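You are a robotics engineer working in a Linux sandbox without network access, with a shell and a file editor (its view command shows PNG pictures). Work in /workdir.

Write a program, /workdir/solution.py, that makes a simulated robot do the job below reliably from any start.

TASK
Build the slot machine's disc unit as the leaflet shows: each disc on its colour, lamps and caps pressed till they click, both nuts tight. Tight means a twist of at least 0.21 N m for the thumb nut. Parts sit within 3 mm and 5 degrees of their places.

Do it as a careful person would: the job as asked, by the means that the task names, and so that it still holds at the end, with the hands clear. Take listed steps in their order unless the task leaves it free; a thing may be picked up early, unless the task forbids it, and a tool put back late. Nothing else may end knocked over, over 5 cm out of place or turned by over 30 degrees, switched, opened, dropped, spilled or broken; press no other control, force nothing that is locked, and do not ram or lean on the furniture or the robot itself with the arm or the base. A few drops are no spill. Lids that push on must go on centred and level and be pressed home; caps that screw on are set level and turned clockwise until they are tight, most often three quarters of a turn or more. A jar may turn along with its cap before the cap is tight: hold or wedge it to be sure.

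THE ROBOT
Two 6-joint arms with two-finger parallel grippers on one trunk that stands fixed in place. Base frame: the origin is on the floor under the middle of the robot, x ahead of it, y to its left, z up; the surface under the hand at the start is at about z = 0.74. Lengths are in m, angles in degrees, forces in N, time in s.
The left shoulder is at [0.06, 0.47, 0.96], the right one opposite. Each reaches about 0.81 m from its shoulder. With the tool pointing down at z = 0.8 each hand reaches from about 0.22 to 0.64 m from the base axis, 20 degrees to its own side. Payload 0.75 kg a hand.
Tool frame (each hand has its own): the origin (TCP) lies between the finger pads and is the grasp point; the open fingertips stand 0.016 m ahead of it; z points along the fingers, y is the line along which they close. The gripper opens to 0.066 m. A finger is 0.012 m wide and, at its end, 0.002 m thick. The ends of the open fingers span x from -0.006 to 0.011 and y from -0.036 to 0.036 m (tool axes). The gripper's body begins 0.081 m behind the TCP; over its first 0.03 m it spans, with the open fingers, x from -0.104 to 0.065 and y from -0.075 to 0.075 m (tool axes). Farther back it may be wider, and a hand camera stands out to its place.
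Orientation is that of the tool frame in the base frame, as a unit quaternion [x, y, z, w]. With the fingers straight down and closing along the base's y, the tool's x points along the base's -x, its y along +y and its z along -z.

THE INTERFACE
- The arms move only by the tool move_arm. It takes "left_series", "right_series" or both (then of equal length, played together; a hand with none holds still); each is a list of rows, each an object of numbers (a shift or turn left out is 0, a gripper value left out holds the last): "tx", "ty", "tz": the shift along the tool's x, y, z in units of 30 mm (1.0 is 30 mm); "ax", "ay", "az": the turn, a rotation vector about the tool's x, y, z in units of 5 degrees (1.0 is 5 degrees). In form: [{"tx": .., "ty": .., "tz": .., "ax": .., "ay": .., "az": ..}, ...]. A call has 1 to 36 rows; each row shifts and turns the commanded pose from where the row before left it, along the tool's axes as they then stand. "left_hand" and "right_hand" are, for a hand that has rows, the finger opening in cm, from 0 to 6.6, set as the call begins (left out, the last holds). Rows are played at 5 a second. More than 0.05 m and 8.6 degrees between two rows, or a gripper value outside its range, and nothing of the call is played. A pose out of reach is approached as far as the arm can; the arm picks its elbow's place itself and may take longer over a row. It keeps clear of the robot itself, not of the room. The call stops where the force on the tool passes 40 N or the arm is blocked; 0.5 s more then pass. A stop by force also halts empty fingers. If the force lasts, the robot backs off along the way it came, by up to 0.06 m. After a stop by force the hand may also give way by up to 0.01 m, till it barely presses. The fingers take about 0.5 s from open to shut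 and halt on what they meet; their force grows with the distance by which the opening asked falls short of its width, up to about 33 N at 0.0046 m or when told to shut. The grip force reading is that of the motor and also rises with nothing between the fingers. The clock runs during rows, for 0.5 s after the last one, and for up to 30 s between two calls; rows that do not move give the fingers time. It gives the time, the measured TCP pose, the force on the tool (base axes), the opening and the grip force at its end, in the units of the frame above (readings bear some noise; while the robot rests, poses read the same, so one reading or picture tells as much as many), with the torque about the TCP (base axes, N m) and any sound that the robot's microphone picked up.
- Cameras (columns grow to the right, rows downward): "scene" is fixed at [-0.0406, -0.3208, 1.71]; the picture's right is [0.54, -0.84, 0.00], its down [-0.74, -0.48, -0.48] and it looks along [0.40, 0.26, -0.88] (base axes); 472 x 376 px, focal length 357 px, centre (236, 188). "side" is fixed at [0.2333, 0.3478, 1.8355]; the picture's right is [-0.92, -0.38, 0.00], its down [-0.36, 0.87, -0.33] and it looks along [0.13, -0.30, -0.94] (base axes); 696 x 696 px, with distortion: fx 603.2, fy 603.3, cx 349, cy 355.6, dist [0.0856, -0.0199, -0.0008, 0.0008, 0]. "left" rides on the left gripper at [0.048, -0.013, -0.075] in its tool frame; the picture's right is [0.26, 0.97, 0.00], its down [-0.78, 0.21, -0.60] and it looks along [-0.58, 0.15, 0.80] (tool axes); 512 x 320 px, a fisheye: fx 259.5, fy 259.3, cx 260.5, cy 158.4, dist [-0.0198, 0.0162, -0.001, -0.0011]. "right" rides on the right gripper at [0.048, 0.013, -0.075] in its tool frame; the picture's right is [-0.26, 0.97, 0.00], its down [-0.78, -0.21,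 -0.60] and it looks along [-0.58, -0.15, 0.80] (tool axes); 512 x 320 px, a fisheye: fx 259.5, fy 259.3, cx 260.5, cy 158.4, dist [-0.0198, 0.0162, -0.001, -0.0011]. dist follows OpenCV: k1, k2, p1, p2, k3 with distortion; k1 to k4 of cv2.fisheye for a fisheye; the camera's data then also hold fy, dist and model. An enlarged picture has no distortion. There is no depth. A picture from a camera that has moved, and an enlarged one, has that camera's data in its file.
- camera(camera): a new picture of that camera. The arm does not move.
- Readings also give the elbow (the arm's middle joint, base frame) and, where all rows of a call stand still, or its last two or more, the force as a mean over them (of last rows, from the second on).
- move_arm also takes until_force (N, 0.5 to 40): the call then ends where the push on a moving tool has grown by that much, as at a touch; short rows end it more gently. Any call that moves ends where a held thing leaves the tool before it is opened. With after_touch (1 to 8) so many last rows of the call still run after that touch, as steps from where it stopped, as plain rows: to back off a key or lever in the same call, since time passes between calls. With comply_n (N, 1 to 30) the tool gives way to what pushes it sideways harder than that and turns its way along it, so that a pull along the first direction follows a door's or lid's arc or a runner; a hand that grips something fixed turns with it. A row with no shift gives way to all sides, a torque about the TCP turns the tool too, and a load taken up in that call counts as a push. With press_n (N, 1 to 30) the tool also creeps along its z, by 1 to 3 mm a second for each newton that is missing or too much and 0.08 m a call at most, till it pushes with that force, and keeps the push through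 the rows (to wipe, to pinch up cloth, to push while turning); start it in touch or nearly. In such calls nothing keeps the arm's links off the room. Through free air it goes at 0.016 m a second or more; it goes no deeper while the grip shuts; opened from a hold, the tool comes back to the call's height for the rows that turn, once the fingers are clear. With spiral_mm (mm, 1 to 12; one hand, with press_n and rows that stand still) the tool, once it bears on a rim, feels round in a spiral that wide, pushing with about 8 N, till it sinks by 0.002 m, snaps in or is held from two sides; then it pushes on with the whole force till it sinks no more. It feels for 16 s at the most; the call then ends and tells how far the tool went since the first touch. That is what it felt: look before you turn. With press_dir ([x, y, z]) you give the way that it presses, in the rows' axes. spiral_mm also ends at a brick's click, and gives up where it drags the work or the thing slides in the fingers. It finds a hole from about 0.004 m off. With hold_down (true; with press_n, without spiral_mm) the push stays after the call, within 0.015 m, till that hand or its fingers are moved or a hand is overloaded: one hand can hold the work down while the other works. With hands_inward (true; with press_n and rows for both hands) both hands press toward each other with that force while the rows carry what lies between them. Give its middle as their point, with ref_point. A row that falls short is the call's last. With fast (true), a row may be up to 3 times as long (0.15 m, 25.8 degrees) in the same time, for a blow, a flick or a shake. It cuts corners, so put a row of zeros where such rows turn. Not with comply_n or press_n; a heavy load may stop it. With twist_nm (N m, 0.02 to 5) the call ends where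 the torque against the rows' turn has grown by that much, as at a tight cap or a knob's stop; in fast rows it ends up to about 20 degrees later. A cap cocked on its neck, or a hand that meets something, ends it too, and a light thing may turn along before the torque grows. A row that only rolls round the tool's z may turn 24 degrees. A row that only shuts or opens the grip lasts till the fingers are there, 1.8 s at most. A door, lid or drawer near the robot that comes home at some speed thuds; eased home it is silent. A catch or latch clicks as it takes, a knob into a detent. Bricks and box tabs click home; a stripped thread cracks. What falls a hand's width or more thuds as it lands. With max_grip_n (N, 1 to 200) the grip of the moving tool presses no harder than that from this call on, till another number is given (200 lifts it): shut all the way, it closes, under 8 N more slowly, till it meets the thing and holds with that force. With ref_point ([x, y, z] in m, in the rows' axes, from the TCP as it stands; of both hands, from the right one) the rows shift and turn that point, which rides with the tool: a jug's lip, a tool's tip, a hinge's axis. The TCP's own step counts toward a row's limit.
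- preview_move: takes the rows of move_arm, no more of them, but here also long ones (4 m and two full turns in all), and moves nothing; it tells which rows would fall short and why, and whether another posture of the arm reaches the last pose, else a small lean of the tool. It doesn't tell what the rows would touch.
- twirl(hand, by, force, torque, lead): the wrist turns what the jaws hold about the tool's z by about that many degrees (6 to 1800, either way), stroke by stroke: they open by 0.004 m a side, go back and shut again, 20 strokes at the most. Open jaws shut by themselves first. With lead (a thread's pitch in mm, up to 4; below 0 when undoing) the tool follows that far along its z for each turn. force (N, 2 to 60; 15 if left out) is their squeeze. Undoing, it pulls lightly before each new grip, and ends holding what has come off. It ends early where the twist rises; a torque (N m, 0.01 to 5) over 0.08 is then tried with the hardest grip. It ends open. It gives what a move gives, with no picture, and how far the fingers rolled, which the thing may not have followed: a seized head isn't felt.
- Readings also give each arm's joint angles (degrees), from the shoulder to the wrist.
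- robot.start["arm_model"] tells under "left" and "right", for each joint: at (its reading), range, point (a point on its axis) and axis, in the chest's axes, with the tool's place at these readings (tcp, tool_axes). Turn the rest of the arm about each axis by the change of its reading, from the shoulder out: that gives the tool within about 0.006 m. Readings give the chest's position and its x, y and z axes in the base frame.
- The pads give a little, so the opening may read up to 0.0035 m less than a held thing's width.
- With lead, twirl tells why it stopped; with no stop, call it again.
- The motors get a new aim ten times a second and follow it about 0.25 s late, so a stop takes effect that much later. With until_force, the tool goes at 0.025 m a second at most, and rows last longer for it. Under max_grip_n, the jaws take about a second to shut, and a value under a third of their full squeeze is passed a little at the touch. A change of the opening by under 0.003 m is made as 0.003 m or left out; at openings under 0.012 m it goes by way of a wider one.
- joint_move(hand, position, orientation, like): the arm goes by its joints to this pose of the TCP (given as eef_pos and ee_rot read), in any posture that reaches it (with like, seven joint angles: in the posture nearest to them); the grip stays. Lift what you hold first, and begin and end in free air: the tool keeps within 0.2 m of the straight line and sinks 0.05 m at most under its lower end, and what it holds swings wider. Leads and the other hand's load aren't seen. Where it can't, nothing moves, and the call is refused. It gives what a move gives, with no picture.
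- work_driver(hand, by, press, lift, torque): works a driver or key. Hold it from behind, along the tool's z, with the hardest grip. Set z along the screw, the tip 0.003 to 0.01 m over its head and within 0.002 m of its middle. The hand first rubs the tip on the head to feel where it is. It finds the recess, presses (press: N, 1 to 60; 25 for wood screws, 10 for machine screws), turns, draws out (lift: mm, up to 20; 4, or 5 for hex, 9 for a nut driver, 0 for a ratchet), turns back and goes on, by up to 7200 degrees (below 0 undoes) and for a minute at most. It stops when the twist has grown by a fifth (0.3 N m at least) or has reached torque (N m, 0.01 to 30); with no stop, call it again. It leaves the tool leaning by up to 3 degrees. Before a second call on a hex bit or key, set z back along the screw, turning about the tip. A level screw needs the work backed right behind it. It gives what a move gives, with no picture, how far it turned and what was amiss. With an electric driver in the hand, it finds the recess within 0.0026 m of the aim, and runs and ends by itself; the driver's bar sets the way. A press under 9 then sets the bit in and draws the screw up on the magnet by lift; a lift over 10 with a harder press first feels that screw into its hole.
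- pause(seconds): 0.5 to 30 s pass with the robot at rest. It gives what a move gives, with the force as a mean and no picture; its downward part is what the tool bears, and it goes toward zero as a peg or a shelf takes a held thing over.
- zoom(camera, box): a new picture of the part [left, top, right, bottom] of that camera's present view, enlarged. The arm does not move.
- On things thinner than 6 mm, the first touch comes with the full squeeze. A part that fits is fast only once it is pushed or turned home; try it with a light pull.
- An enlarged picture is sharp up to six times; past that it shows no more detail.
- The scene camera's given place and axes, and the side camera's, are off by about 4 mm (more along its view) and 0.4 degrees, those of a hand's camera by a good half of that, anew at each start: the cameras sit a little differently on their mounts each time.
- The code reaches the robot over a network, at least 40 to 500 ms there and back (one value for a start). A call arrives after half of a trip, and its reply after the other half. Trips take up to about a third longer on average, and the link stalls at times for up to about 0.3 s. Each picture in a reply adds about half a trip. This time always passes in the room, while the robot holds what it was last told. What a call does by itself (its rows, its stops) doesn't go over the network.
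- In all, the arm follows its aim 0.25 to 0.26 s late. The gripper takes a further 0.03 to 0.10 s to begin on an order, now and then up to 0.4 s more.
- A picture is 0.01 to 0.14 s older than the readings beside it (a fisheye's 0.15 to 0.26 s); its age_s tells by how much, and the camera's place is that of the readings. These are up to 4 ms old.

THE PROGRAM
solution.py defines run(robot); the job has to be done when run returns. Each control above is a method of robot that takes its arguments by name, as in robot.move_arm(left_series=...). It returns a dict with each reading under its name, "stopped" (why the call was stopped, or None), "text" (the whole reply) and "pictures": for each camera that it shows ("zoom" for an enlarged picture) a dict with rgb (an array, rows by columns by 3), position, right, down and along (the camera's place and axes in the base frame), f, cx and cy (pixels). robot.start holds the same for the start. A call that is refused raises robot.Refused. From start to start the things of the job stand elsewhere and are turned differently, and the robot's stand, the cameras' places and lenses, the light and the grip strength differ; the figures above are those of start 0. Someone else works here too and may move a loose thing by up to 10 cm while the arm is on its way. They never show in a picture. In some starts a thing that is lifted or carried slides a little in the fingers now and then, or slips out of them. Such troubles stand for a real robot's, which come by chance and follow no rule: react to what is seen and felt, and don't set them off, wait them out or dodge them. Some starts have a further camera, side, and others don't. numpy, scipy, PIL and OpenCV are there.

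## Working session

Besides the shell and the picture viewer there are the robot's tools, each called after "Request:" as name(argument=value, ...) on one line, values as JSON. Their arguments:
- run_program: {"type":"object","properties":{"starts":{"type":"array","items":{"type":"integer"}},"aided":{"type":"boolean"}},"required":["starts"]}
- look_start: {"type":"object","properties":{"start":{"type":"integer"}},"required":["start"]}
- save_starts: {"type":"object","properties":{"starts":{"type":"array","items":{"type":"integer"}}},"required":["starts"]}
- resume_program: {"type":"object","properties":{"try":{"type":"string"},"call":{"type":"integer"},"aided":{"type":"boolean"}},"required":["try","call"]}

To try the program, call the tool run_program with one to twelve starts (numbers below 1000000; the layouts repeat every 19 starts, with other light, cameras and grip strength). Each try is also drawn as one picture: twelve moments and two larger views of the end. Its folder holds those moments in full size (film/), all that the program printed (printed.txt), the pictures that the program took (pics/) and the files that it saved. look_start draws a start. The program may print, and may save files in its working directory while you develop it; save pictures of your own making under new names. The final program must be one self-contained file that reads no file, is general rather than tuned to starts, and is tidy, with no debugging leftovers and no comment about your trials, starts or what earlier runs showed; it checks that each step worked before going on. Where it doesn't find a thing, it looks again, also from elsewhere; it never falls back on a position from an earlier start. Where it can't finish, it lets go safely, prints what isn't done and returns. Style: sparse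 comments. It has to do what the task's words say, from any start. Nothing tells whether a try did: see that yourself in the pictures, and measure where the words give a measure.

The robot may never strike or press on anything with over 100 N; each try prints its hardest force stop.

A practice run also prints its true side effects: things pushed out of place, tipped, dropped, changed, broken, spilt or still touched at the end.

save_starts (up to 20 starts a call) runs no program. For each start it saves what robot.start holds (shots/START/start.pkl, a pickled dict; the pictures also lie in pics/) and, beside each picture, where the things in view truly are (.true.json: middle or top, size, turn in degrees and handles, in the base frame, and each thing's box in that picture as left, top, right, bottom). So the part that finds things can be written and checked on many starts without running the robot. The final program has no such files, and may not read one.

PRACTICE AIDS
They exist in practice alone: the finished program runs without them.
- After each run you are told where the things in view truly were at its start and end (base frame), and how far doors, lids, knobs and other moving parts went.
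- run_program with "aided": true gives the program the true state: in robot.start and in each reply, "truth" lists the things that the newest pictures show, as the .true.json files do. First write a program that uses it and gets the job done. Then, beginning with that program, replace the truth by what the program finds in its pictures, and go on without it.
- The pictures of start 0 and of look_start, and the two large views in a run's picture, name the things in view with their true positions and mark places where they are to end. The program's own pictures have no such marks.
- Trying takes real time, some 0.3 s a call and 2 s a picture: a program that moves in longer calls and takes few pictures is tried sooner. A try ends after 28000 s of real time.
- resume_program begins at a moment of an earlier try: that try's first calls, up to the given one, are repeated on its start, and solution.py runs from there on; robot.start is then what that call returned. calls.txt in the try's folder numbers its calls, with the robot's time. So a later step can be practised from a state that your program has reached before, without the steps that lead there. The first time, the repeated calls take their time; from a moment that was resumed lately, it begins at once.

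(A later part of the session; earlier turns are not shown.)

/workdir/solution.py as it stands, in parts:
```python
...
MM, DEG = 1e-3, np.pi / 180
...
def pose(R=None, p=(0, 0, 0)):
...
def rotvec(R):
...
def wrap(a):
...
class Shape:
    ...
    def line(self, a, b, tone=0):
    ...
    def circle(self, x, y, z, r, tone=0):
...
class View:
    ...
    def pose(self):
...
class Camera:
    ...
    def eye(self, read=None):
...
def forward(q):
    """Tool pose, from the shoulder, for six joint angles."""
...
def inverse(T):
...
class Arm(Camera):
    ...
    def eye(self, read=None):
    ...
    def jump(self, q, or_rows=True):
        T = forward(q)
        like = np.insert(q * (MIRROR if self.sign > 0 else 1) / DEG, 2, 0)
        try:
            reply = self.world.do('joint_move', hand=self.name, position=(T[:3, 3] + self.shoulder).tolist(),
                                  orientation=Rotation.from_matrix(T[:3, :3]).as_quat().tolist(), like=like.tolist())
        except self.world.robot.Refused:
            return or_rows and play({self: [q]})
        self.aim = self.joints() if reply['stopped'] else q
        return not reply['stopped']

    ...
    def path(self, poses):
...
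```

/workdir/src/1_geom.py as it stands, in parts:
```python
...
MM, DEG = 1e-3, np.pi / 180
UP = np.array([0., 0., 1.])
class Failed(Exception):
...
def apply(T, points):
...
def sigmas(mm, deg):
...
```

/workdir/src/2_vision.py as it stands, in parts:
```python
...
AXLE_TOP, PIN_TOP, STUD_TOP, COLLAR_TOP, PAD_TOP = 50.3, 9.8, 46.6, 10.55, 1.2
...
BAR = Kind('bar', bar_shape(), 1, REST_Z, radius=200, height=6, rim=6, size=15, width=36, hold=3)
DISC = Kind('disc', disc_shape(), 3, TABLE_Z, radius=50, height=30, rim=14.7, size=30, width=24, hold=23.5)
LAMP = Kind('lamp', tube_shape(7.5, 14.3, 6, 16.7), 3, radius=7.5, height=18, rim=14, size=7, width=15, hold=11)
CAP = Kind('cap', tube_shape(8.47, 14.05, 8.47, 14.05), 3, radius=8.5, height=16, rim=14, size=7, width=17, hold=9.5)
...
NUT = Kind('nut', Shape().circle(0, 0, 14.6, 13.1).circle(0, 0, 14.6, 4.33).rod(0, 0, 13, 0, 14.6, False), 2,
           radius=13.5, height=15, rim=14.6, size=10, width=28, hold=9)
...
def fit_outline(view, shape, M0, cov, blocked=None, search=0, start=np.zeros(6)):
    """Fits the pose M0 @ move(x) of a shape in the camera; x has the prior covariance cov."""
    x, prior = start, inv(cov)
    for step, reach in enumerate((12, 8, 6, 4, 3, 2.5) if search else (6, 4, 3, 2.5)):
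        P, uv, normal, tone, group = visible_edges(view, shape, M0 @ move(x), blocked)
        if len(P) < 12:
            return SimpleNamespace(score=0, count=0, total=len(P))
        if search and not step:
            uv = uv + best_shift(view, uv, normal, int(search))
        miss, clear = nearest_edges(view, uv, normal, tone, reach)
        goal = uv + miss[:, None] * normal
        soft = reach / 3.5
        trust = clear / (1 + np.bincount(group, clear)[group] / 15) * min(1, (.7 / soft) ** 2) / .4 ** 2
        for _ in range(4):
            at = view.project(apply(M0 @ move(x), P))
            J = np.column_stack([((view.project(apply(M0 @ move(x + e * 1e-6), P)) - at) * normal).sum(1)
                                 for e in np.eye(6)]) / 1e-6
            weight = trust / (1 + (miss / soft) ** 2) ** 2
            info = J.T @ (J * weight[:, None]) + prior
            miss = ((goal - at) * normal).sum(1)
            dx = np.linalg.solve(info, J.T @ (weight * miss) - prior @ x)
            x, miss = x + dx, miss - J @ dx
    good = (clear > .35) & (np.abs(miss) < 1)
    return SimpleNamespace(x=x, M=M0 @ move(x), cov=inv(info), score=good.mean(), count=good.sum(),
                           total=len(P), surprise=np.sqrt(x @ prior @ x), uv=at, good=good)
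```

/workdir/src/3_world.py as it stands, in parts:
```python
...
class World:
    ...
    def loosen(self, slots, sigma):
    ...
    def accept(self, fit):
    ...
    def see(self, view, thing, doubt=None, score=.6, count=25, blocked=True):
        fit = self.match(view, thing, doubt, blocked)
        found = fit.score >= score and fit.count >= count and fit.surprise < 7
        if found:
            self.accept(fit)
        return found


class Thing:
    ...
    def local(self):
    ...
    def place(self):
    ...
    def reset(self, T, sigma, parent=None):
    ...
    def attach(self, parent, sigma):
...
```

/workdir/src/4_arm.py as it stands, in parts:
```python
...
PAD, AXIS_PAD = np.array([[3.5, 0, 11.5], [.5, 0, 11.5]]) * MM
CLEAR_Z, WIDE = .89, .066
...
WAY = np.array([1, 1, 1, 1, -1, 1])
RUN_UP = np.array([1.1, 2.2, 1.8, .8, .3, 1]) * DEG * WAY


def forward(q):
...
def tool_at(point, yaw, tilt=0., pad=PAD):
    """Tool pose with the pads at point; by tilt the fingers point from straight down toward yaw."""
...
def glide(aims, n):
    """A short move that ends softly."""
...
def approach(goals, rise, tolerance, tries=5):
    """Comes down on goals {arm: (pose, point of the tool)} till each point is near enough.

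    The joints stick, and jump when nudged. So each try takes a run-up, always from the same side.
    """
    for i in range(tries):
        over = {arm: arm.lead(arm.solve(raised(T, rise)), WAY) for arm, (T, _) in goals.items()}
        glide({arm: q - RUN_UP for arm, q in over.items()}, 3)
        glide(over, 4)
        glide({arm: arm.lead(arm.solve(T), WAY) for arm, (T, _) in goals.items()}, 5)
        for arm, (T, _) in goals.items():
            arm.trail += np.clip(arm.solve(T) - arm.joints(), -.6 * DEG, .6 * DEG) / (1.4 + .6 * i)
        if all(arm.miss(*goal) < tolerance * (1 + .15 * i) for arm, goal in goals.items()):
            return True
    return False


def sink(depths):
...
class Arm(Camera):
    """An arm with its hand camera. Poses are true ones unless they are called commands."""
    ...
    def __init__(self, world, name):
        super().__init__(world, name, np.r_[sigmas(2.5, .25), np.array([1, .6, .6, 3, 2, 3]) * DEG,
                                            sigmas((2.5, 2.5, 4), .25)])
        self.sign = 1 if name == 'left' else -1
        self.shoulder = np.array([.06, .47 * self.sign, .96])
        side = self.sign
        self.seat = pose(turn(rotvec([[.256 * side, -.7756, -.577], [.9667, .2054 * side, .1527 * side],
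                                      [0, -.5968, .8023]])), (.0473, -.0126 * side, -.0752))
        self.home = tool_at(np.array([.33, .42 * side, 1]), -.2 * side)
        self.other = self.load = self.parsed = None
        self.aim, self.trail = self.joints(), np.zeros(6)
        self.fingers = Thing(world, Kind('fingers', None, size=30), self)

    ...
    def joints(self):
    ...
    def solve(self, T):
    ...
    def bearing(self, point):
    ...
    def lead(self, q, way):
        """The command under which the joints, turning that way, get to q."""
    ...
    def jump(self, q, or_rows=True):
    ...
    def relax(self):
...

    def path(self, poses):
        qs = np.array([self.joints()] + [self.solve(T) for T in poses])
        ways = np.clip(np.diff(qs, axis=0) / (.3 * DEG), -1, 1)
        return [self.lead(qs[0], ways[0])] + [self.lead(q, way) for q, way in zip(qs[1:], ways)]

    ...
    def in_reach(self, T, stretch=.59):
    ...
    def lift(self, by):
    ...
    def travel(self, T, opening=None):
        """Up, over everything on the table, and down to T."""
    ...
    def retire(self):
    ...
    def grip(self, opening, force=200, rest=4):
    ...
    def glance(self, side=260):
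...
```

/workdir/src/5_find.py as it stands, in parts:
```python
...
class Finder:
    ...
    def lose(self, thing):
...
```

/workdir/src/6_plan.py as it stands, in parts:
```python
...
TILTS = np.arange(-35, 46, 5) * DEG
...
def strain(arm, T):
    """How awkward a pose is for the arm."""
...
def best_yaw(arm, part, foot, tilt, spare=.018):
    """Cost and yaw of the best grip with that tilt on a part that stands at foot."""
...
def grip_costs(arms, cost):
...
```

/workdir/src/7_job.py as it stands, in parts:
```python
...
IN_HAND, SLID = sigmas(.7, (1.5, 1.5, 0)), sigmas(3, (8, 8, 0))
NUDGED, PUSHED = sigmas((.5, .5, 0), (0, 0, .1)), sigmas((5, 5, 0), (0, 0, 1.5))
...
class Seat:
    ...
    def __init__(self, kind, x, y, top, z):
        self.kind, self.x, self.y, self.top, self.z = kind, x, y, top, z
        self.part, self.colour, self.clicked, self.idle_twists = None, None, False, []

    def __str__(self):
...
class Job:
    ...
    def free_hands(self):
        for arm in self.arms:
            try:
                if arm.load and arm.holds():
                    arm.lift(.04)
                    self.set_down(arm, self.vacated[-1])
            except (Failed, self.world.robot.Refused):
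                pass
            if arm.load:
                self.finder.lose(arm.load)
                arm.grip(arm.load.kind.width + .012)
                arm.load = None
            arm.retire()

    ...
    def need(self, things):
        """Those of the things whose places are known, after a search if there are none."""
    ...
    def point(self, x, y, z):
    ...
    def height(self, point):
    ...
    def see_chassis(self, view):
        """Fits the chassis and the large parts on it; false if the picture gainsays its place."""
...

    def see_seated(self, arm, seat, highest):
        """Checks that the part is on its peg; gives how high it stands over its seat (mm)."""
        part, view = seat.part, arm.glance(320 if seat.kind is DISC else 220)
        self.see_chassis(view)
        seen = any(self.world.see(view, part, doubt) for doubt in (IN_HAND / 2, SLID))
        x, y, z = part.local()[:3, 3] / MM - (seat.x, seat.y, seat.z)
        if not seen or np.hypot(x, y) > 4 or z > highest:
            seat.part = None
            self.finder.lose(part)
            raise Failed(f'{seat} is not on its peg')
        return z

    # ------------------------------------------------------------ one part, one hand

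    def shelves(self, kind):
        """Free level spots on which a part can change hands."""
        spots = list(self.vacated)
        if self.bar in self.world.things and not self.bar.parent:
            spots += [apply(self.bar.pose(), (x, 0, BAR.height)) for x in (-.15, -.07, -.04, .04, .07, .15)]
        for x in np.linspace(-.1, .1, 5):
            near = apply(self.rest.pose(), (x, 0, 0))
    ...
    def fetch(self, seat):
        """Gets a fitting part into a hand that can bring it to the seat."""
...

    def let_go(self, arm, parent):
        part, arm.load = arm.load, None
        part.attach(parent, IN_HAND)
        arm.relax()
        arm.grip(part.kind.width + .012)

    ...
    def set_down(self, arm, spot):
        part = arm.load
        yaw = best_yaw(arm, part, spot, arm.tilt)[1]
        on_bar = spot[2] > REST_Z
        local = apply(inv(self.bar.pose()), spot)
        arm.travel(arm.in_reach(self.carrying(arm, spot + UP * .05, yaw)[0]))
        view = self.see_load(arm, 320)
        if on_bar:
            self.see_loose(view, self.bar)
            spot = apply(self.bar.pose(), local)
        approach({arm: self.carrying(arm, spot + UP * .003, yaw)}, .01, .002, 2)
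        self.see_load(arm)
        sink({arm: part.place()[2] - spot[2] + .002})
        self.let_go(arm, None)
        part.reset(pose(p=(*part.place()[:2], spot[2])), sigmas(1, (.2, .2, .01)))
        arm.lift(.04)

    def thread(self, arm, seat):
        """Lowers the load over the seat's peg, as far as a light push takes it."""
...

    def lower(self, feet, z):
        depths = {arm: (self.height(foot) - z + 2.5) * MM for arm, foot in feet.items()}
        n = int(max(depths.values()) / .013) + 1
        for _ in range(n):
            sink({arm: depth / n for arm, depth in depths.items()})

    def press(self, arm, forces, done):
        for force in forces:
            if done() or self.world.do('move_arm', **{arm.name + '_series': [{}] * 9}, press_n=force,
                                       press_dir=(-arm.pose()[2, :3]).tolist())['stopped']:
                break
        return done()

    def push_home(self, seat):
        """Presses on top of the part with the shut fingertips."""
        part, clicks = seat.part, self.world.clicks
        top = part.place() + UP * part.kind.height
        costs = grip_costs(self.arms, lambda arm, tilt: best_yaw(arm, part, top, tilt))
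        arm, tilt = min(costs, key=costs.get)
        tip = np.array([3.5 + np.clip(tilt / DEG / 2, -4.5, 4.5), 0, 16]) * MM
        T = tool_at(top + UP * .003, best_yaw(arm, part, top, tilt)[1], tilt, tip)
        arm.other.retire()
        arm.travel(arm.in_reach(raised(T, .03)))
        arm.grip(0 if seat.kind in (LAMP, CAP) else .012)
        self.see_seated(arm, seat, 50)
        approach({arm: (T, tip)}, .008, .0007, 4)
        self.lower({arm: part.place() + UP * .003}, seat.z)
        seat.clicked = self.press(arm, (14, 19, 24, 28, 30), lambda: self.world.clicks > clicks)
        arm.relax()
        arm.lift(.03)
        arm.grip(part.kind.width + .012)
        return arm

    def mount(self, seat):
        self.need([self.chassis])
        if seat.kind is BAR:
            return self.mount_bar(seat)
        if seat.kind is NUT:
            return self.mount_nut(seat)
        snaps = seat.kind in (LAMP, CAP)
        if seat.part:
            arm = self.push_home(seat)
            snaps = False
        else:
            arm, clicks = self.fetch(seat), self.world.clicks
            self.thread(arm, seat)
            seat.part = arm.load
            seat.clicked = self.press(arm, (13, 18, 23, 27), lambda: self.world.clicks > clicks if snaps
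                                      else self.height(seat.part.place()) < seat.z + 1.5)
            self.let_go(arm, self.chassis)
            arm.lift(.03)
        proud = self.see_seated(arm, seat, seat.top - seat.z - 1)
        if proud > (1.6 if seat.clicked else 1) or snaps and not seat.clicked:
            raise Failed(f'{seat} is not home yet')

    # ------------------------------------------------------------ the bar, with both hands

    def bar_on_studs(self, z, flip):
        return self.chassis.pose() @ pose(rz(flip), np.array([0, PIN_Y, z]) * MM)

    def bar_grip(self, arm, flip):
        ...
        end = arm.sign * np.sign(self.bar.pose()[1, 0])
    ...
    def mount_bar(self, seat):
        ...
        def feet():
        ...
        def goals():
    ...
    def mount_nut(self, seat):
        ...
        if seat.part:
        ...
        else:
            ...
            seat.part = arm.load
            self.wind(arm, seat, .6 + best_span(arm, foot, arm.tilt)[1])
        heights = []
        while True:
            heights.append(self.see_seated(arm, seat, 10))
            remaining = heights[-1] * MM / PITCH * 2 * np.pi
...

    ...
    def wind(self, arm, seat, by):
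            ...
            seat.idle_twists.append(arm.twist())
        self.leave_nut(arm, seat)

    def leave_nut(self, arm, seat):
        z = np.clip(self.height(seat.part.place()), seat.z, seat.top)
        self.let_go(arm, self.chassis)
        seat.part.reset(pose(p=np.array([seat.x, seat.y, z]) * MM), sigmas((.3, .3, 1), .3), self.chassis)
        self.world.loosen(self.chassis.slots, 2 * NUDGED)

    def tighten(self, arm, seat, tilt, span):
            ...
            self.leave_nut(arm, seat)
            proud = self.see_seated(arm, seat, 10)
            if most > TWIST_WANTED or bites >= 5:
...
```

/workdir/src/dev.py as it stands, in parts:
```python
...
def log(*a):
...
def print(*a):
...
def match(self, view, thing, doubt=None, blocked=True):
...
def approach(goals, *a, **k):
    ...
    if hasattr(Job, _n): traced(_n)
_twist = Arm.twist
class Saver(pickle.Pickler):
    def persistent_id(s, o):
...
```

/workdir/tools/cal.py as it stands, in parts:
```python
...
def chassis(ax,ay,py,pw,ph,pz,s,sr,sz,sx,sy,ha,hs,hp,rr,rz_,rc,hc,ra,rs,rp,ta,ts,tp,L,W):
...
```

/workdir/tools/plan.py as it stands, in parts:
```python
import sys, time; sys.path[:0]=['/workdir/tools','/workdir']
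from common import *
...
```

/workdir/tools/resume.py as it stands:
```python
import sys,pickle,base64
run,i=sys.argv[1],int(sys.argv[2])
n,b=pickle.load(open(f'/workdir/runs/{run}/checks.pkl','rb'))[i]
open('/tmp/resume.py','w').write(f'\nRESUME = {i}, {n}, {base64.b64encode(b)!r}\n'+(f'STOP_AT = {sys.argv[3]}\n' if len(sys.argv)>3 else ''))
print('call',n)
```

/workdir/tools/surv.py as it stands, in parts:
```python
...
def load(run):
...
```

```bash
cd /workdir && cat > tools/calls.py <<'E'
import sys,pickle,numpy as np
np.set_printoptions(precision=1,suppress=True,linewidth=220)
run,a,b=sys.argv[1],int(sys.argv[2]),int(sys.argv[3])
for n,name,k,r in pickle.load(open(f'/workdir/runs/{run}/calls.pkl','rb')):
    if a<=n<=b and name!='camera':
        hands=[k['hand']] if 'hand' in k else [h for h in('left','right') if h+'_series' in k]
        opts={x:(len(y) if x.endswith('series') else np.round(y,2).tolist()) for x,y in k.items() if x not in('hand','position','orientation','like','press_dir')}
        for h in hands:
            print(n,'t%.1f'%r['t'],name[:5],h[0],np.array(k['position'])*1e3 if 'position' in k else opts,'->',np.array(r[h+'_eef_pos'])*1e3,'F',np.array(r[h+'_force']),'M',r[h+'_moment'],'w%.1f g%.0f'%(r[h+'_grip_width']*1e3,r[h+'_grasp_force']),r.get('heard') or '',(r['stopped'] or '')[:70])
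E
python3 tools/calls.py 020_start6 65 86; echo; grep -v "fit \(fingers\|lamp 0.[0-5].*err \[.\{0,2\}[0-9]\{3\}\)" runs/020_start9/log.txt | sed -n '/CHECK seat 0/,$p' | cut -c1-135
```

```text
65 t74.8 joint r [443.3  57.3 864.3] -> [439.2  56.2 855.4] F [-0.8 -0.2  1.5] M [-0.04, 0.07, -0.05] w14.3 g20  
66 t75.6 joint r [424.8  55.8 827.9] -> [425.4  52.9 821.2] F [1.1 1.5 2.5] M [0.03, -0.04, 0.06] w14.3 g20  
67 t76.4 joint r [424.8  55.9 817.9] -> [424.5  52.9 810.4] F [1.3 1.  2.7] M [-0.07, 0.03, 0.07] w14.3 g20  
68 t77.3 joint r [443.5  56.9 864.1] -> [435.6  50.2 830.5] F [-0.8 -0.2 -2.9] M [0.1, 0.02, -0.08] w14.3 g20  
69 t78.2 joint r [425.   55.3 827.7] -> [426.   51.7 820.9] F [1.4 1.9 2. ] M [-0.15, -0.05, 0.09] w14.3 g20  
70 t79.0 joint r [425.   55.5 817.7] -> [425.3  52.  810.5] F [1.9 0.7 2.1] M [-0.05, -0.02, 0.11] w14.3 g20  
71 t79.9 joint r [443.3  57.  863.9] -> [435.4  51.2 829.8] F [-0.5 -0.6 -3.7] M [0.09, 0.02, -0.04] w14.3 g20  
72 t80.7 joint r [424.7  55.5 827.5] -> [426.2  51.6 820.9] F [1.9 1.6 1.9] M [-0.12, -0.01, 0.1] w14.3 g20  
73 t81.6 joint r [424.7  55.6 817.5] -> [425.2  51.9 810.8] F [1.6 1.6 2.3] M [-0.07, 0.04, 0.04] w14.3 g21  
74 t82.4 joint r [443.1  57.2 863.6] -> [434.9  51.  830.2] F [-1.  -1.1 -2.1] M [0.05, 0.03, -0.06] w14.3 g20  
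75 t83.3 joint r [424.6  55.6 827.3] -> [425.7  52.3 820.6] F [0.7 1.3 1.9] M [-0.11, -0.05, 0.09] w14.3 g20  
76 t84.1 joint r [424.5  55.8 817.3] -> [424.7  52.2 809.8] F [0.4 2.2 2.2] M [-0.1, -0.01, 0.05] w14.3 g20  
78 t85.2 joint r [424.5  55.8 811.4] -> [424.6  51.9 804.1] F [0.6 1.7 1.8] M [-0.14, 0.02, 0.08] w14.3 g20  
79 t86.0 joint r [424.5  55.9 805.1] -> [424.8  52.3 801.5] F [-2.9 -4.   7. ] M [-0.2, 0.09, 0.1] w14.3 g20  
80 t88.4 move_ r {'right_series': 9, 'press_n': 13} -> [425.7  54.3 798.4] F [-4.9 -7.6 13.6] M [-0.23, 0.18, 0.01] w14.3 g20  
81 t90.8 move_ r {'right_series': 9, 'press_n': 18} -> [426.9  56.  794.4] F [-10.2 -14.   20.2] M [-0.33, 0.05, 0.01] w14.3 g20  
82 t93.3 move_ r {'right_series': 9, 'press_n': 23} -> [427.   56.2 794.3] F [-12.8 -20.1  25. ] M [-0.47, 0.19, -0.01] w14.3 g20  
83 t94.8 move_ r {'right_series': 9, 'press_n': 27} -> [427.1  56.3 794.6] F [-1.9 -1.7  4.4] M [-0.08, -0.03, -0.05] w14.3 g20  stopped in row 5 (right hand): the force on the tool passed its limit 
84 t95.7 joint r [432.2  61.7 815. ] -> [427.   56.2 794.7] F [-3.3 -3.9  1.4] M [0.03, -0.05, -0.06] w14.3 g20  
85 t97.3 move_ r {'right_series': 4, 'max_grip_n': 200, 'right_hand': 2.7} -> [424.8  57.4 794.6] F [-2.4 -3.9 -0.3] M [0.07, -0.03, -0.07] w27.2 g0  
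86 t98.7 move_ r {'right_series': 4} -> [425.4  58.4 826.3] F [ 1.5  3.2 -2.9] M [0.1, 0.03, -0.05] w27.2 g0  

#60 t85  CHECK seat 0 call 60
#60 t85  >mount the lamp at -110 
#60 t85   >pick right lamp 0
#62 t91    fit lamp 1.00 n96 s0.8 [-0.3  1.1 -0.3  0.1  0.  -0. ] err [-5.   0.9  0.2] z 0.753 tilt 0.1/0
#65 t96    approach 1 True [-0.3  0.4  0.2]
#67 t97    fit lamp 0.99 n103 s0.5 [-0.1 -0.1  0.3  0.   0.  -0. ] err [-5.2 -0.   0.7] z 0.753 tilt 0.0/0
#67 t97    >close_on right lamp
#69 t102    <close_on  r w13.8 g22 F[-1.2  0.  -0.1] Mz-0.02 h-27.5
#70 t104   <pick  r w13.8 g21 F[-0.8  0.9 -5.3] Mz-0.01 h12.9
#70 t104   >set_down right [289.4  -2.4 760. ]
#72 t109    fit lamp 0.92 n35 s0.8 [-0.3  0.6 -0.2 -0.1  0.6  0. ] err [-3.2  0.9 -0.9] z 0.819 tilt 0.8/0
#72 t109    fit bar 0.89 n76 s1.7 [-0.1 -1.6 -1.5 -0.   0.   0. ] err [-2.4 -0.2 -1.4] z 0.757 tilt 0.1/0
#75 t113    approach 1 True [-0.3  0.1 -0.2]
#76 t113    fit lamp 0.93 n51 s0.9 [-0.7 -0.2 -0.   0.1 -0.1 -0. ] err [-3.   0.1 -0.3] z 0.772 tilt 0.3/0
#77 t115    >let_go right None
#79 t118    <let_go  
#80 t120   <set_down  
#80 t120   >pick left lamp 0
#83 t130    fit lamp 0.90 n61 s0.4 [-0.3 -0.4 -0.1  0.1 -0.   0. ] err [-3.2 -0.3 -0.2] z 0.769 tilt 0.1/0
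#89 t137    approach 2 True [ 0.6  0.5 -0.7]
#91 t138    fit lamp 0.91 n67 s0.8 [-0.1  0.3  0.   0.   0.1 -0. ] err [-3.   0.3 -0.1] z 0.769 tilt 0.1/0
#91 t138    >close_on left lamp
#93 t144    <close_on  l w13.8 g22 F[ 0.2 -0.3  0. ] Mz0.06 h-12.0
#94 t146   <pick  l w13.8 g22 F[ 0.6 -0.5 -3.9] Mz0.03 h28.6
#94 t146   >thread left the lamp at -110 
#96 t149    fit lamp 0.91 n41 s0.9 [ 0.8 -0.4 -0.3  0.6 -0.1  0. ] err [-2.6 -0.1 -1.1] z 0.850 tilt 0.8/0
#96 t149    fit chassis 0.89 n288 s1.8 [ 0.3 -0.5 -0.5  0.  -0.1 -0. ] err [-2.8  0.1 -0.5] z 0.781 tilt 0.1/0
#99 t153    approach 1 True [-0.4 -0.   0.2]
#100 t153    fit lamp 0.94 n62 s0.8 [-0.1 -0.1 -0.6 -0.6  0.3 -0. ] err [-3.3  0.2  0.4] z 0.792 tilt 0.5/1
#100 t153    fit chassis 0.91 n197 s1.3 [ 0.1  0.2 -0.4 -0.   0.  -0. ] err [-2.8 -0.1 -0.4] z 0.781 tilt 0.0/0
#101 t155    >lower . 2.2
#102 t156    <lower  l w13.8 g22 F[0.4 0.  5.7] Mz0.03 h2.9
#102 t156   <thread  l w13.8 g22 F[0.4 0.  5.7] Mz0.03 h2.9
#102 t156   >press left (13, 18, 23, 27) .
#103 t159    ODD move_arm {'heard': 'snap'}
#103 t159   <press True l w13.8 g22 F[-3.5  3.6 12.9] Mz0.01 h1.6
#103 t159   >let_go left chassis
#105 t162   <let_go  
#106 t164   >see_seated left the lamp at -110  6.6
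#107 t164    fit chassis 0.97 n361 s1.0 [-0.5  0.  -0.  -0.   0.   0. ] err [-2.9  0.3  0. ] z 0.781 tilt 0.0/0
#107 t164    fit lamp 0.82 n63 s1.3 [-0.3  0.7  1.4  0.8  0.   0. ] err [-3.3  0.6  1. ] z 0.783 tilt 0.0/0
#107 t164   <see_seated 0.0718 
#107 t164  <mount  
#107 t164  CHECK seat 1 call 107
#107 t164  >mount the lamp at +0 
#107 t164   >pick right lamp 0.436
#110 t173    fit lamp nothing 107
#110 t173    fit lamp 0.04 n4 s3.7 [18.2 -2.7  0.8 -0.1 -0.  -0. ] err [41.2 48.9  1.3] z 0.753 tilt 0.1/0
#110 t173  PRINT Trouble: the lamp is not where it was
#111 t178  >mount the lamp at +0 
#111 t178   >pick right lamp 0.349
#113 t182    fit lamp 0.99 n106 s0.7 [ 0.1 -0.2  0.  -0.   0.1  0. ] err [-5.2 -0.5  0.6] z 0.753 tilt 0.1/0
#116 t187    approach 1 True [-0.5  0.2  0.3]
#118 t188    fit lamp 0.92 n98 s0.7 [ 0.1 -0.3 -0.1  0.   0.   0. ] err [-4.9 -0.8  0.6] z 0.753 tilt 0.1/0
#118 t188    >close_on right lamp
#120 t194    <close_on  r w13.8 g22 F[-1.7 -0.1  0.5] Mz-0.01 h-27.5
#121 t195   <pick  r w13.8 g22 F[-0.7 -0.3 -4.4] Mz-0.07 h11.1
#121 t195   >thread right the lamp at +0 
#123 t200    fit lamp 0.97 n30 s2.4 [-1.5  0.9 -1.7  0.2  0.1  0. ] err [-3.8  0.2 -0.2] z 0.846 tilt 0.5/1
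#123 t200    fit chassis 0.94 n237 s2.1 [ 0.8  0.  -0.6  0.  -0.1 -0.1] err [-3.  -0.5 -0.6] z 0.781 tilt 0.1/0
#135 t215    approach 4 False [0.8 0.5 1.4]
#136 t215    fit lamp 0.95 n52 s2.9 [ 1.3 -0.8  1.5  0.1 -0.   0. ] err [-3.4 -0.2 -0.3] z 0.796 tilt 0.6/1
#136 t215    fit chassis 0.90 n184 s1.7 [-0.5 -0.1  0.4 -0.   0.   0. ] err [-3.   0.3  0.4] z 0.781 tilt 0.0/0
#142 t223    approach 2 True [ 0.3 -0.4 -0. ]
#143 t223    fit lamp 0.96 n53 s0.6 [-0.3 -0.1  0.3 -0.  -0.  -0. ] err [-3.7 -0.2  0.1] z 0.793 tilt 0.3/1
#143 t223    fit chassis 0.89 n143 s1.4 [ 0.2  0.6 -0.2  0.   0.  -0. ] err [-2.4 -0.  -0.1] z 0.781 tilt 0.1/0
#144 t225    >lower . 2.2
#145 t226    <lower  r w14.0 g22 F[-3.1 -3.2  6.4] Mz0.04 h3.5
#145 t226   <thread  r w14.0 g22 F[-3.1 -3.2  6.4] Mz0.04 h3.5
#145 t226   >press right (13, 18, 23, 27) .
#149 t236    ODD move_arm {'stopped': 'stopped in row 8 (right hand): the force on the tool passed its limit at 40 N (the readings are 
#149 t236   <press False r w13.8 g22 F[-0.2 -1.3  5.5] Mz-0.00 h-2.1
#149 t236   >let_go right chassis
#151 t240   <let_go  
#152 t241   >see_seated right the lamp at +0  6.6
#153 t241    fit chassis 0.92 n293 s1.4 [ 0.  -0.4  0.2 -0.  -0.   0. ] err [-3.  -0.   0.3] z 0.781 tilt 0.1/0
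#153 t241    fit lamp 0.58 n48 s2.9 [-2.   1.4  2.8 -0.1 -0.7 -0. ] err [-2.1  1.4 -2.4] z 0.784 tilt 2.4/0
#153 t241    fit lamp 0.98 n84 s2.5 [-4.3  3.4  5.8  1.3  1.7 -0. ] err [-4.  -0.6  0.6] z 0.784 tilt 0.4/0
#153 t241   <see_seated 0.866 
#153 t241  PRINT Trouble: the lamp at +0 mm along the chassis is not home yet
#154 t247  >mount the lamp at +0 
#154 t247   >push_home the lamp at +0 
#156 t254    >see_seated left the lamp at +0  50
#157 t254     fit chassis 0.99 n222 s1.2 [ 0.2  0.2 -0.   0.   0.   0.1] err [-2.7 -0.2  0. ] z 0.781 tilt 0.1/0
#157 t254     fit lamp 0.95 n81 s0.7 [ 0.1  0.1  0.5 -0.  -0.4 -0. ] err [-3.8 -0.6  0.6] z 0.784 tilt 0.1/0
#157 t254    <see_seated 1.07 
#160 t258    approach 1 True [-0.4 -0.2 -0.2]
#160 t258    >lower . 2.2
#161 t259    <lower  
#161 t259    >press left (14, 19, 24, 28, 30) .
#164 t267     ODD move_arm {'heard': 'snap'}
#164 t267    <press True 
#167 t272   <push_home left 
#167 t272   >see_seated left the lamp at +0  6.6
#168 t272    fit chassis 0.96 n316 s1.3 [-0.1  0.2  0.1  0.   0.1  0. ] err [-2.6 -0.2  0.2] z 0.781 tilt 0.1/0
#168 t272    fit lamp 0.90 n84 s1.4 [ 0.   0.3 -0.8 -0.  -0.1 -0. ] err [-2.8  0.2  0.5] z 0.783 tilt 0.1/0
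#168 t272   <see_seated 0.624 
#168 t272  <mount  
#168 t272  CHECK seat 2 call 168
#168 t272  >mount the lamp at +110 
#174 t277   fit lamp 0.36 n17 s0.2 [-1.6 -4.  -0.   0.   0.  -0. ] err [-56.1 177.  -30. ] z 0.783 tilt 0.0/0
#175 t277   fit lamp 0.37 n18 s0.9 [-5.9 -1.4  3.1 -0.   0.  -0. ] err [-66.4 154.1 -26.9] z 0.783 tilt 0.0/0
#178 t284   fit lamp 1.00 n72 s0.3 [-3.   0.3  1.2 -0.  -0.  -0. ] err [-4.5 -0.2  1.2] z 0.753 tilt 0.0/0
#178 t284   >pick right lamp 0.0873
#180 t289    fit lamp 0.97 n96 s0.4 [-0.2 -0.2 -0.  -0.   0.   0. ] err [-4.3 -0.4  0.6] z 0.753 tilt 0.0/0
#183 t293    approach 1 True [ 0.2 -0.7 -0.8]
#185 t294    fit lamp 0.98 n104 s0.4 [ 0.2  0.2 -0.1  0.   0.   0. ] err [-4.1 -0.2  0.5] z 0.753 tilt 0.0/0
#185 t294    >close_on right lamp
#187 t299    <close_on  r w13.8 g22 F[-1.2 -0.2 -0.1] Mz-0.00 h-27.6
#188 t301   <pick  r w13.8 g22 F[-0.2  0.2 -4.7] Mz-0.02 h12.1
#188 t301   >thread right the lamp at +110 
#190 t305    fit lamp 0.97 n35 s0.9 [ 0.  -0.9 -0.5 -0.3  0.4 -0. ] err [-3.6  0.4 -0.5] z 0.852 tilt 0.5/0
#190 t305    fit chassis 0.91 n288 s1.5 [-0.5 -0.1  0.2  0.   0.  -0.1] err [-2.7  0.2  0.2] z 0.781 tilt 0.1/0
#196 t313    approach 2 True [-0.4  0.4  0. ]
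#197 t313    fit lamp 1.00 n53 s0.6 [ 0.2 -0.4  0.   0.1  0.1 -0. ] err [-4.  -0.5 -0.1] z 0.793 tilt 0.1/1
#197 t313    fit chassis 0.76 n98 s1.1 [ 0.3  0.5 -0.1  0.  -0.   0. ] err [-2.3 -0.2 -0. ] z 0.781 tilt 0.1/0
#198 t315    >lower . 2.2
#199 t316    <lower  r w13.8 g22 F[ 0.7 -1.1  7.4] Mz0.07 h3.3
#199 t316   <thread  r w13.8 g22 F[ 0.7 -1.1  7.4] Mz0.07 h3.3
#199 t316   >press right (13, 18, 23, 27) .
#200 t319    ODD move_arm {'heard': 'snap'}
#200 t319   <press True r w13.8 g22 F[-1.8 -3.4 14.7] Mz0.11 h1.6
#200 t319   >let_go right chassis
#202 t322   <let_go  
#203 t324   >see_seated right the lamp at +110  6.6
#204 t324    fit chassis 0.98 n277 s1.2 [-0.2 -0.   0.   0.  -0.1  0. ] err [-2.4  0.   0.1] z 0.781 tilt 0.1/0
#204 t324    fit lamp 1.00 n81 s1.5 [-1.3 -0.3  1.3 -0.3  0.4 -0. ] err [-3.9  0.2  0.9] z 0.783 tilt 0.1/0
#204 t324   <see_seated -0.0707 
#204 t324  <mount  
#204 t324  CHECK seat 3 call 204
#204 t324  >mount the disc at -110 
#204 t324   >pick left red disc 0
#207 t332    fit red disc 0.94 n458 s0.8 [-0.4  0.2  0.3  0.1 -0.  -0. ] err [-3.2  0.3  0.3] z 0.755 tilt 0.1/0
#210 t336    approach 1 True [1.1 0.2 0.1]
#212 t338    fit red disc 0.97 n428 s0.6 [ 0.3  0.2 -0.   0.  -0.   0. ] err [-2.6  0.3  0. ] z 0.755 tilt 0.1/0
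#212 t338    >close_on left red disc
#214 t343    <close_on  l w21.6 g22 F[-1.4 -0.2  0. ] Mz0.06 h-31.7
#215 t345   <pick  l w21.6 g22 F[-0.7  1.1 -4. ] Mz-0.07 h9.9
#215 t345   >thread left the disc at -110 
#217 t349    fit red disc 0.94 n351 s0.2 [-0.   0.   0.1 -0.   0.3  0. ] err [-3.4 -0.8  0.4] z 0.856 tilt 0.3/0
#217 t349    fit chassis 0.97 n126 s0.8 [ 0.3 -0.3  0.2 -0.  -0.  -0. ] err [-2.8 -0.2  0.2] z 0.781 tilt 0.1/0
#220 t354    approach 1 True [-0.   0.2 -0.6]
#221 t354    fit red disc 0.94 n351 s0.2 [-0.1  0.  -0.1  0.  -0.   0. ] err [-3.2 -0.3 -0.4] z 0.839 tilt 0.0/0
#221 t354    fit chassis 0.97 n104 s0.8 [-0.2 -0.2 -0.   0.   0.  -0. ] err [-2.9  0.   0. ] z 0.781 tilt 0.1/0
#222 t355    >lower . 11.3
#225 t359    <lower  l w21.6 g23 F[ 0.3 -1.7  4. ] Mz0.10 h10.9
#225 t359   <thread  l w21.6 g23 F[ 0.3 -1.7  4. ] Mz0.10 h10.9
#225 t359   >press left (13, 18, 23, 27) .
#225 t359   <press True l w21.6 g23 F[ 0.3 -1.7  4. ] Mz0.10 h10.9
#225 t359   >let_go left chassis
#227 t362   <let_go  
#228 t363   >see_seated left the disc at -110  38
#229 t363    fit chassis 0.95 n133 s1.6 [-0.2  0.3  0.4 -0.  -0.1  0. ] err [-2.6  0.1  0.5] z 0.781 tilt 0.1/0
#229 t363    fit red disc 0.96 n438 s0.3 [ 0.2 -0.1  0.1  0.1 -0.1 -0. ] err [-3.2 -0.1 -0. ] z 0.798 tilt 0.2/0
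#229 t363    fit red disc 0.96 n438 s0.0 [ 0. -0.  0.  0. -0. -0.] err [-3.2 -0.1 -0. ] z 0.798 tilt 0.2/0
#229 t363   <see_seated -0.385 
#229 t363  <mount  
#229 t363  CHECK seat 4 call 229
#230 t368  PRINT Not done: the disc at +0 mm along the chassis; the disc at +110 mm along the chassis; the cap at -110 mm along the cha
#230 t368  cpu 11.343388048
```

```bash
cd /workdir && cat > tools/stiff.py <<'E'
import sys,glob; sys.path[:0]=['/workdir/tools','/workdir']
import pickle
from solution import *
def jac(q):
    T=forward(q); J=[]
    for e in np.eye(6):
        D=forward(q+e*1e-6); J.append(np.r_[D[:3,3]-T[:3,3],rotvec(D[:3,:3]@T[:3,:3].T)]/1e-6)
    return np.array(J).T
L,TAU,F=[],[],[]
for f in glob.glob('/workdir/runs/0[12]*/calls.pkl'):
    for n,name,k,r in pickle.load(open(f,'rb')):
        if name=='joint_move' and not r['stopped']:
            h=k['hand']; sh=np.array([.06,.47*(1 if h=='left' else -1),.96])
            qc=inverse(pose(Rotation.from_quat(k['orientation']).as_matrix(),k['position']-sh))
            q=inverse(pose(Rotation.from_quat(r[h+'_ee_rot']).as_matrix(),r[h+'_eef_pos']-sh))
            L.append(wrap(q-qc)/DEG); TAU.append(jac(q).T@np.r_[r[h+'_force'],r[h+'_moment']]); F.append(norm(r[h+'_force']))
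L,TAU,F=map(np.array,(L,TAU,F)); print(len(L),(F>10).sum())
im=np.full((600,900,3),255,np.uint8)
for j in range(6):
    ox,oy=150+300*(j%3),150+300*(j//3); s=140/np.abs(TAU[:,j]).max()
    cv2.line(im,(ox-140,oy),(ox+140,oy),(200,200,200)); cv2.line(im,(ox,oy-140),(ox,oy+140),(200,200,200))
    for l,t,f in zip(L[:,j],TAU[:,j],F): cv2.circle(im,(int(ox+t*s),int(oy-np.clip(l,-4,4)*35)),1,(0,0,255) if f>10 else (120,120,120),-1)
    cv2.putText(im,'j%d +-%.1f Nm, +-4 deg'%(j+1,140/s),(ox-140,oy-130),0,.45,(0,0,0))
cv2.imwrite('/tmp/k.png',im)
E
python3 tools/stiff.py
```

```text
#0 707 99
```

View /tmp/k.png

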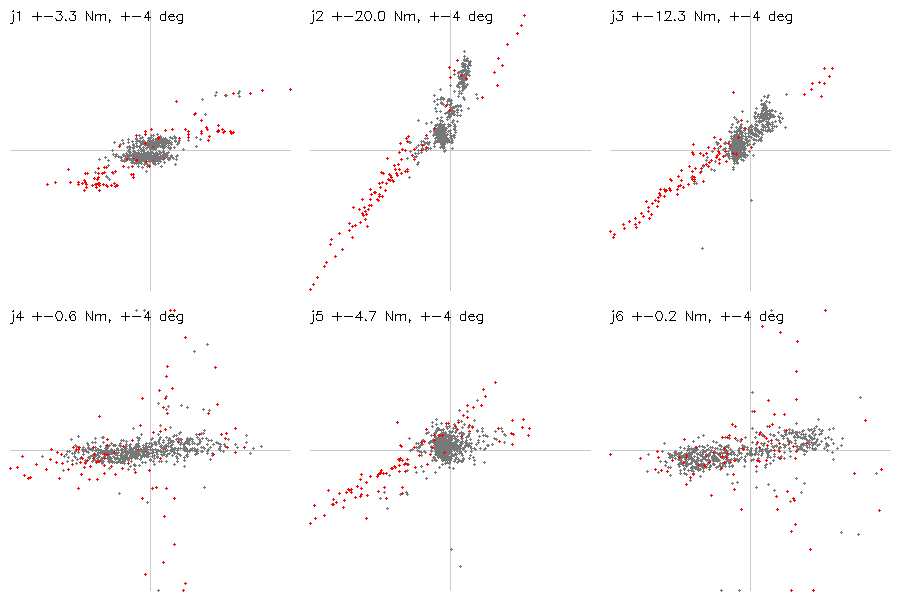

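```bash
cd /workdir
cat > tools/ed.py <<'E'
def sub(f, *pairs):
    p='/workdir/src/'+f; s=open(p).read()
    for a,b in zip(pairs[::2],pairs[1::2]):
        assert s.count(a)==1,(s.count(a),a)
        s=s.replace(a,b)
    open(p,'w').write(s)
def between(f,a,b,new):
    p='/workdir/src/'+f; s=open(p).read()
    assert s.count(a)==1,(s.count(a),a)
    i=s.index(a); j=s.index(b,i+1) if b else len(s)
    open(p,'w').write(s[:i]+new+s[j:])
E
cd tools && python3 - <<'E'
from ed import *
sub('4_arm.py',
"RUN_UP = np.array([1.1, 2.2, 1.8, .8, .3, 1]) * DEG * WAY\n",
"RUN_UP = np.array([1.1, 2.2, 1.8, .8, .3, 1]) * DEG * WAY\nGIVE_PER_NM = np.array([.55, .235, .225, .6, .42, 0]) * DEG\n",
"""        glide({arm: arm.lead(arm.solve(T), WAY) for arm, (T, _) in goals.items()}, 5)
        for arm, (T, _) in goals.items():
""",
"""        free = {arm: arm['force'] for arm in goals}
        glide({arm: arm.lead(arm.solve(T), WAY) for arm, (T, _) in goals.items()}, 5)
        for arm, (T, _) in goals.items():
            if (arm.pose() - T)[2, 3] > .003 and norm(arm['force'] - free[arm]) > 6:
                raise Failed(f'something is in the way of the {arm.name} hand')
""",
"""    def path(self, poses):""",
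"""    def bear(self, force):
        \"\"\"Pushes straight down on what the tool rests on.\"\"\"
        q = self.joints()
        lever = np.array([apply(self.pose(q + e * 1e-6) - self.pose(q), PAD)[2] for e in np.eye(6)]) / 1e-6
        return self.jump(self.lead(q, WAY) - GIVE_PER_NM * lever * force)

    def path(self, poses):""",
"self.aim, self.trail = self.joints(), np.zeros(6)", "self.aim, self.trail, self.tilt = self.joints(), np.zeros(6), 0")
between('7_job.py','    def see_seated(','    # ------------------------------------------------------------ one part','''    def see_seated(self, arm, seat):
        """Checks that the part is on its peg; gives how high it stands over its seat (mm)."""
        part, home = seat.part, np.array([seat.x, seat.y, seat.z])
        for spin in (None, .5, -.5):
            if spin:
                over = self.point(seat.x, seat.y, AXLE_TOP + 25)
                arm.travel(arm.in_reach(tool_at(over, arm.bearing(over) + spin, .3)), opening=WIDE)
            view = arm.glance(320 if spin or seat.kind is DISC else 220)
            self.see_chassis(view)
            for doubt in (IN_HAND / 2, SLID):
                fit = self.world.match(view, part, doubt)
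                if sound(fit) and norm((apply(part.local(), fit.x[:3]) / MM - home)[:2]) < 4:
                    self.world.accept(fit)
                    if self.height(part.place()) < seat.top - 1:
                        return self.height(part.place()) - seat.z
        seat.part = None
        self.finder.lose(part)
        raise Failed(f'{seat} is not on its peg')

''')
sub('3_world.py',"""        found = fit.score >= score and fit.count >= count and fit.surprise < 7
""","""        found = sound(fit, score, count)
""")
sub('2_vision.py',"uv=at, good=good)\n","""uv=at, good=good)


def sound(fit, score=.6, count=25):
    return fit.score >= score and fit.count >= count and fit.surprise < 7
""")
between('7_job.py','    def lower(','    # ------------------------------------------------------------ the bar','''    def lower(self, feet, z):
        depths = {arm: (self.height(foot) - z + 1.5) * MM for arm, foot in feet.items()}
        n = int(max(depths.values()) / .013) + 1
        for _ in range(n):
            sink({arm: depth / n for arm, depth in depths.items()})

    def press(self, arm, seat, forces):
        for force in forces:
            if self.world.clicks > seat.clicks_before or not arm.bear(force):
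                break
        seat.clicked = self.world.clicks > seat.clicks_before

    def leave(self, arm, seat):
        seat.part = arm.load
        z = np.clip(self.height(seat.part.place()), seat.z, seat.top)
        self.let_go(arm)
        seat.part.reset(pose(p=np.array([seat.x, seat.y, z]) * MM), sigmas((.3, .3, 1.2), .3), self.chassis)
        self.world.loosen(self.chassis.slots, NUDGED)

    def push_home(self, arm, seat):
        """Presses on top of the part with the shut fingertips."""
        part = seat.part
        top = part.place() + UP * part.kind.height
        costs = grip_costs([arm], lambda arm, tilt: best_yaw(arm, part, top, tilt))
        _, tilt = min(costs, key=costs.get)
        tip = np.array([3.5 + np.clip(tilt / DEG / 2, -4.5, 4.5), 0, 16]) * MM
        yaw = best_yaw(arm, part, top, tilt)[1]
        arm.travel(tool_at(top + UP * .015, yaw, tilt, tip))
        self.see_seated(arm, seat)
        arm.grip(0)
        top = self.point(seat.x, seat.y, self.height(part.place())) + UP * part.kind.height
        approach({arm: (tool_at(top + UP * .003, yaw, tilt, tip), tip)}, .008, .0007, 4)
        sink({arm: .004})
        self.press(arm, seat, (12, 18, 23, 27, 31, 35))
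        arm.relax()
        arm.lift(.02)
        arm.grip(part.kind.width + .012)

    def revisit(self, seat):
        over = self.point(seat.x, seat.y, seat.z) + UP * (seat.kind.height + .025)
        arm = min(self.arms, key=lambda arm: norm(over - arm.shoulder))
        arm.other.retire()
        arm.travel(min((tool_at(over, arm.bearing(over), tilt) for tilt in TILTS), key=lambda T: strain(arm, T)),
                   opening=seat.kind.width + .012)
        return arm

    def mount(self, seat):
        self.need([self.chassis])
        if seat.kind is BAR:
            return self.mount_bar(seat)
        if seat.kind is NUT:
            return self.mount_nut(seat)
        snaps = seat.kind in (LAMP, CAP)
        if seat.part:
            arm = self.revisit(seat)
        else:
            arm, seat.clicks_before = self.fetch(seat), self.world.clicks
            self.thread(arm, seat)
            if snaps or self.height(arm.load.place()) > seat.z + 1.5:
                self.press(arm, seat, (8, .55 * arm['grasp_force']))
            self.leave(arm, seat)
            arm.lift(.03)
        proud = self.see_seated(arm, seat)
        if snaps and not seat.clicked:
            self.push_home(arm, seat)
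            proud = self.see_seated(arm, seat)
        if proud > 1.6 or snaps and not seat.clicked:
            raise Failed(f'{seat} is not home')

''')
sub('7_job.py',"""        self.part, self.colour, self.clicked, self.idle_twists = None, None, False, []
""","""        self.part = self.colour = None
        self.clicked, self.clicks_before, self.idle_twists = False, 0, []
""",
"""    def let_go(self, arm, parent):
        part, arm.load = arm.load, None
        part.attach(parent, IN_HAND)
""","""    def let_go(self, arm):
        part, arm.load = arm.load, None
        part.attach(None, IN_HAND)
""","self.let_go(arm, None)","self.let_go(arm)",
"heights.append(self.see_seated(arm, seat, 10))","heights.append(self.see_seated(arm, seat))",
"proud = self.see_seated(arm, seat, 10)","proud = self.see_seated(arm, seat)",
"""            seat.part = arm.load
            self.wind(""","""            self.wind(""",
"""        self.leave_nut(arm, seat)

    def leave_nut(self, arm, seat):
        z = np.clip(self.height(seat.part.place()), seat.z, seat.top)
        self.let_go(arm, self.chassis)
        seat.part.reset(pose(p=np.array([seat.x, seat.y, z]) * MM), sigmas((.3, .3, 1), .3), self.chassis)
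        self.world.loosen(self.chassis.slots, 2 * NUDGED)
""","""        self.leave(arm, seat)
""","self.leave_nut(arm, seat)","self.leave(arm, seat)",
"""            if arm.load:
                self.finder.lose(arm.load)
                arm.grip(arm.load.kind.width + .012)
                arm.load = None
""","""            if arm.load:
                self.finder.lose(arm.load)
                self.let_go(arm)
            arm.trail *= 0
""")
sub('dev.py',"_twist = Arm.twist\n","""_bear = Arm.bear
def bear(self, force):
    z = self.pose()[:3, 3]; r = _bear(self, force); log('bear %.0f' % force, self['force'], (self.pose()[:3, 3] - z) * 1e3); return r
Arm.bear = bear
""")
E
cd ..; ./build.sh src/dev.py
```

```text
(no output)
```

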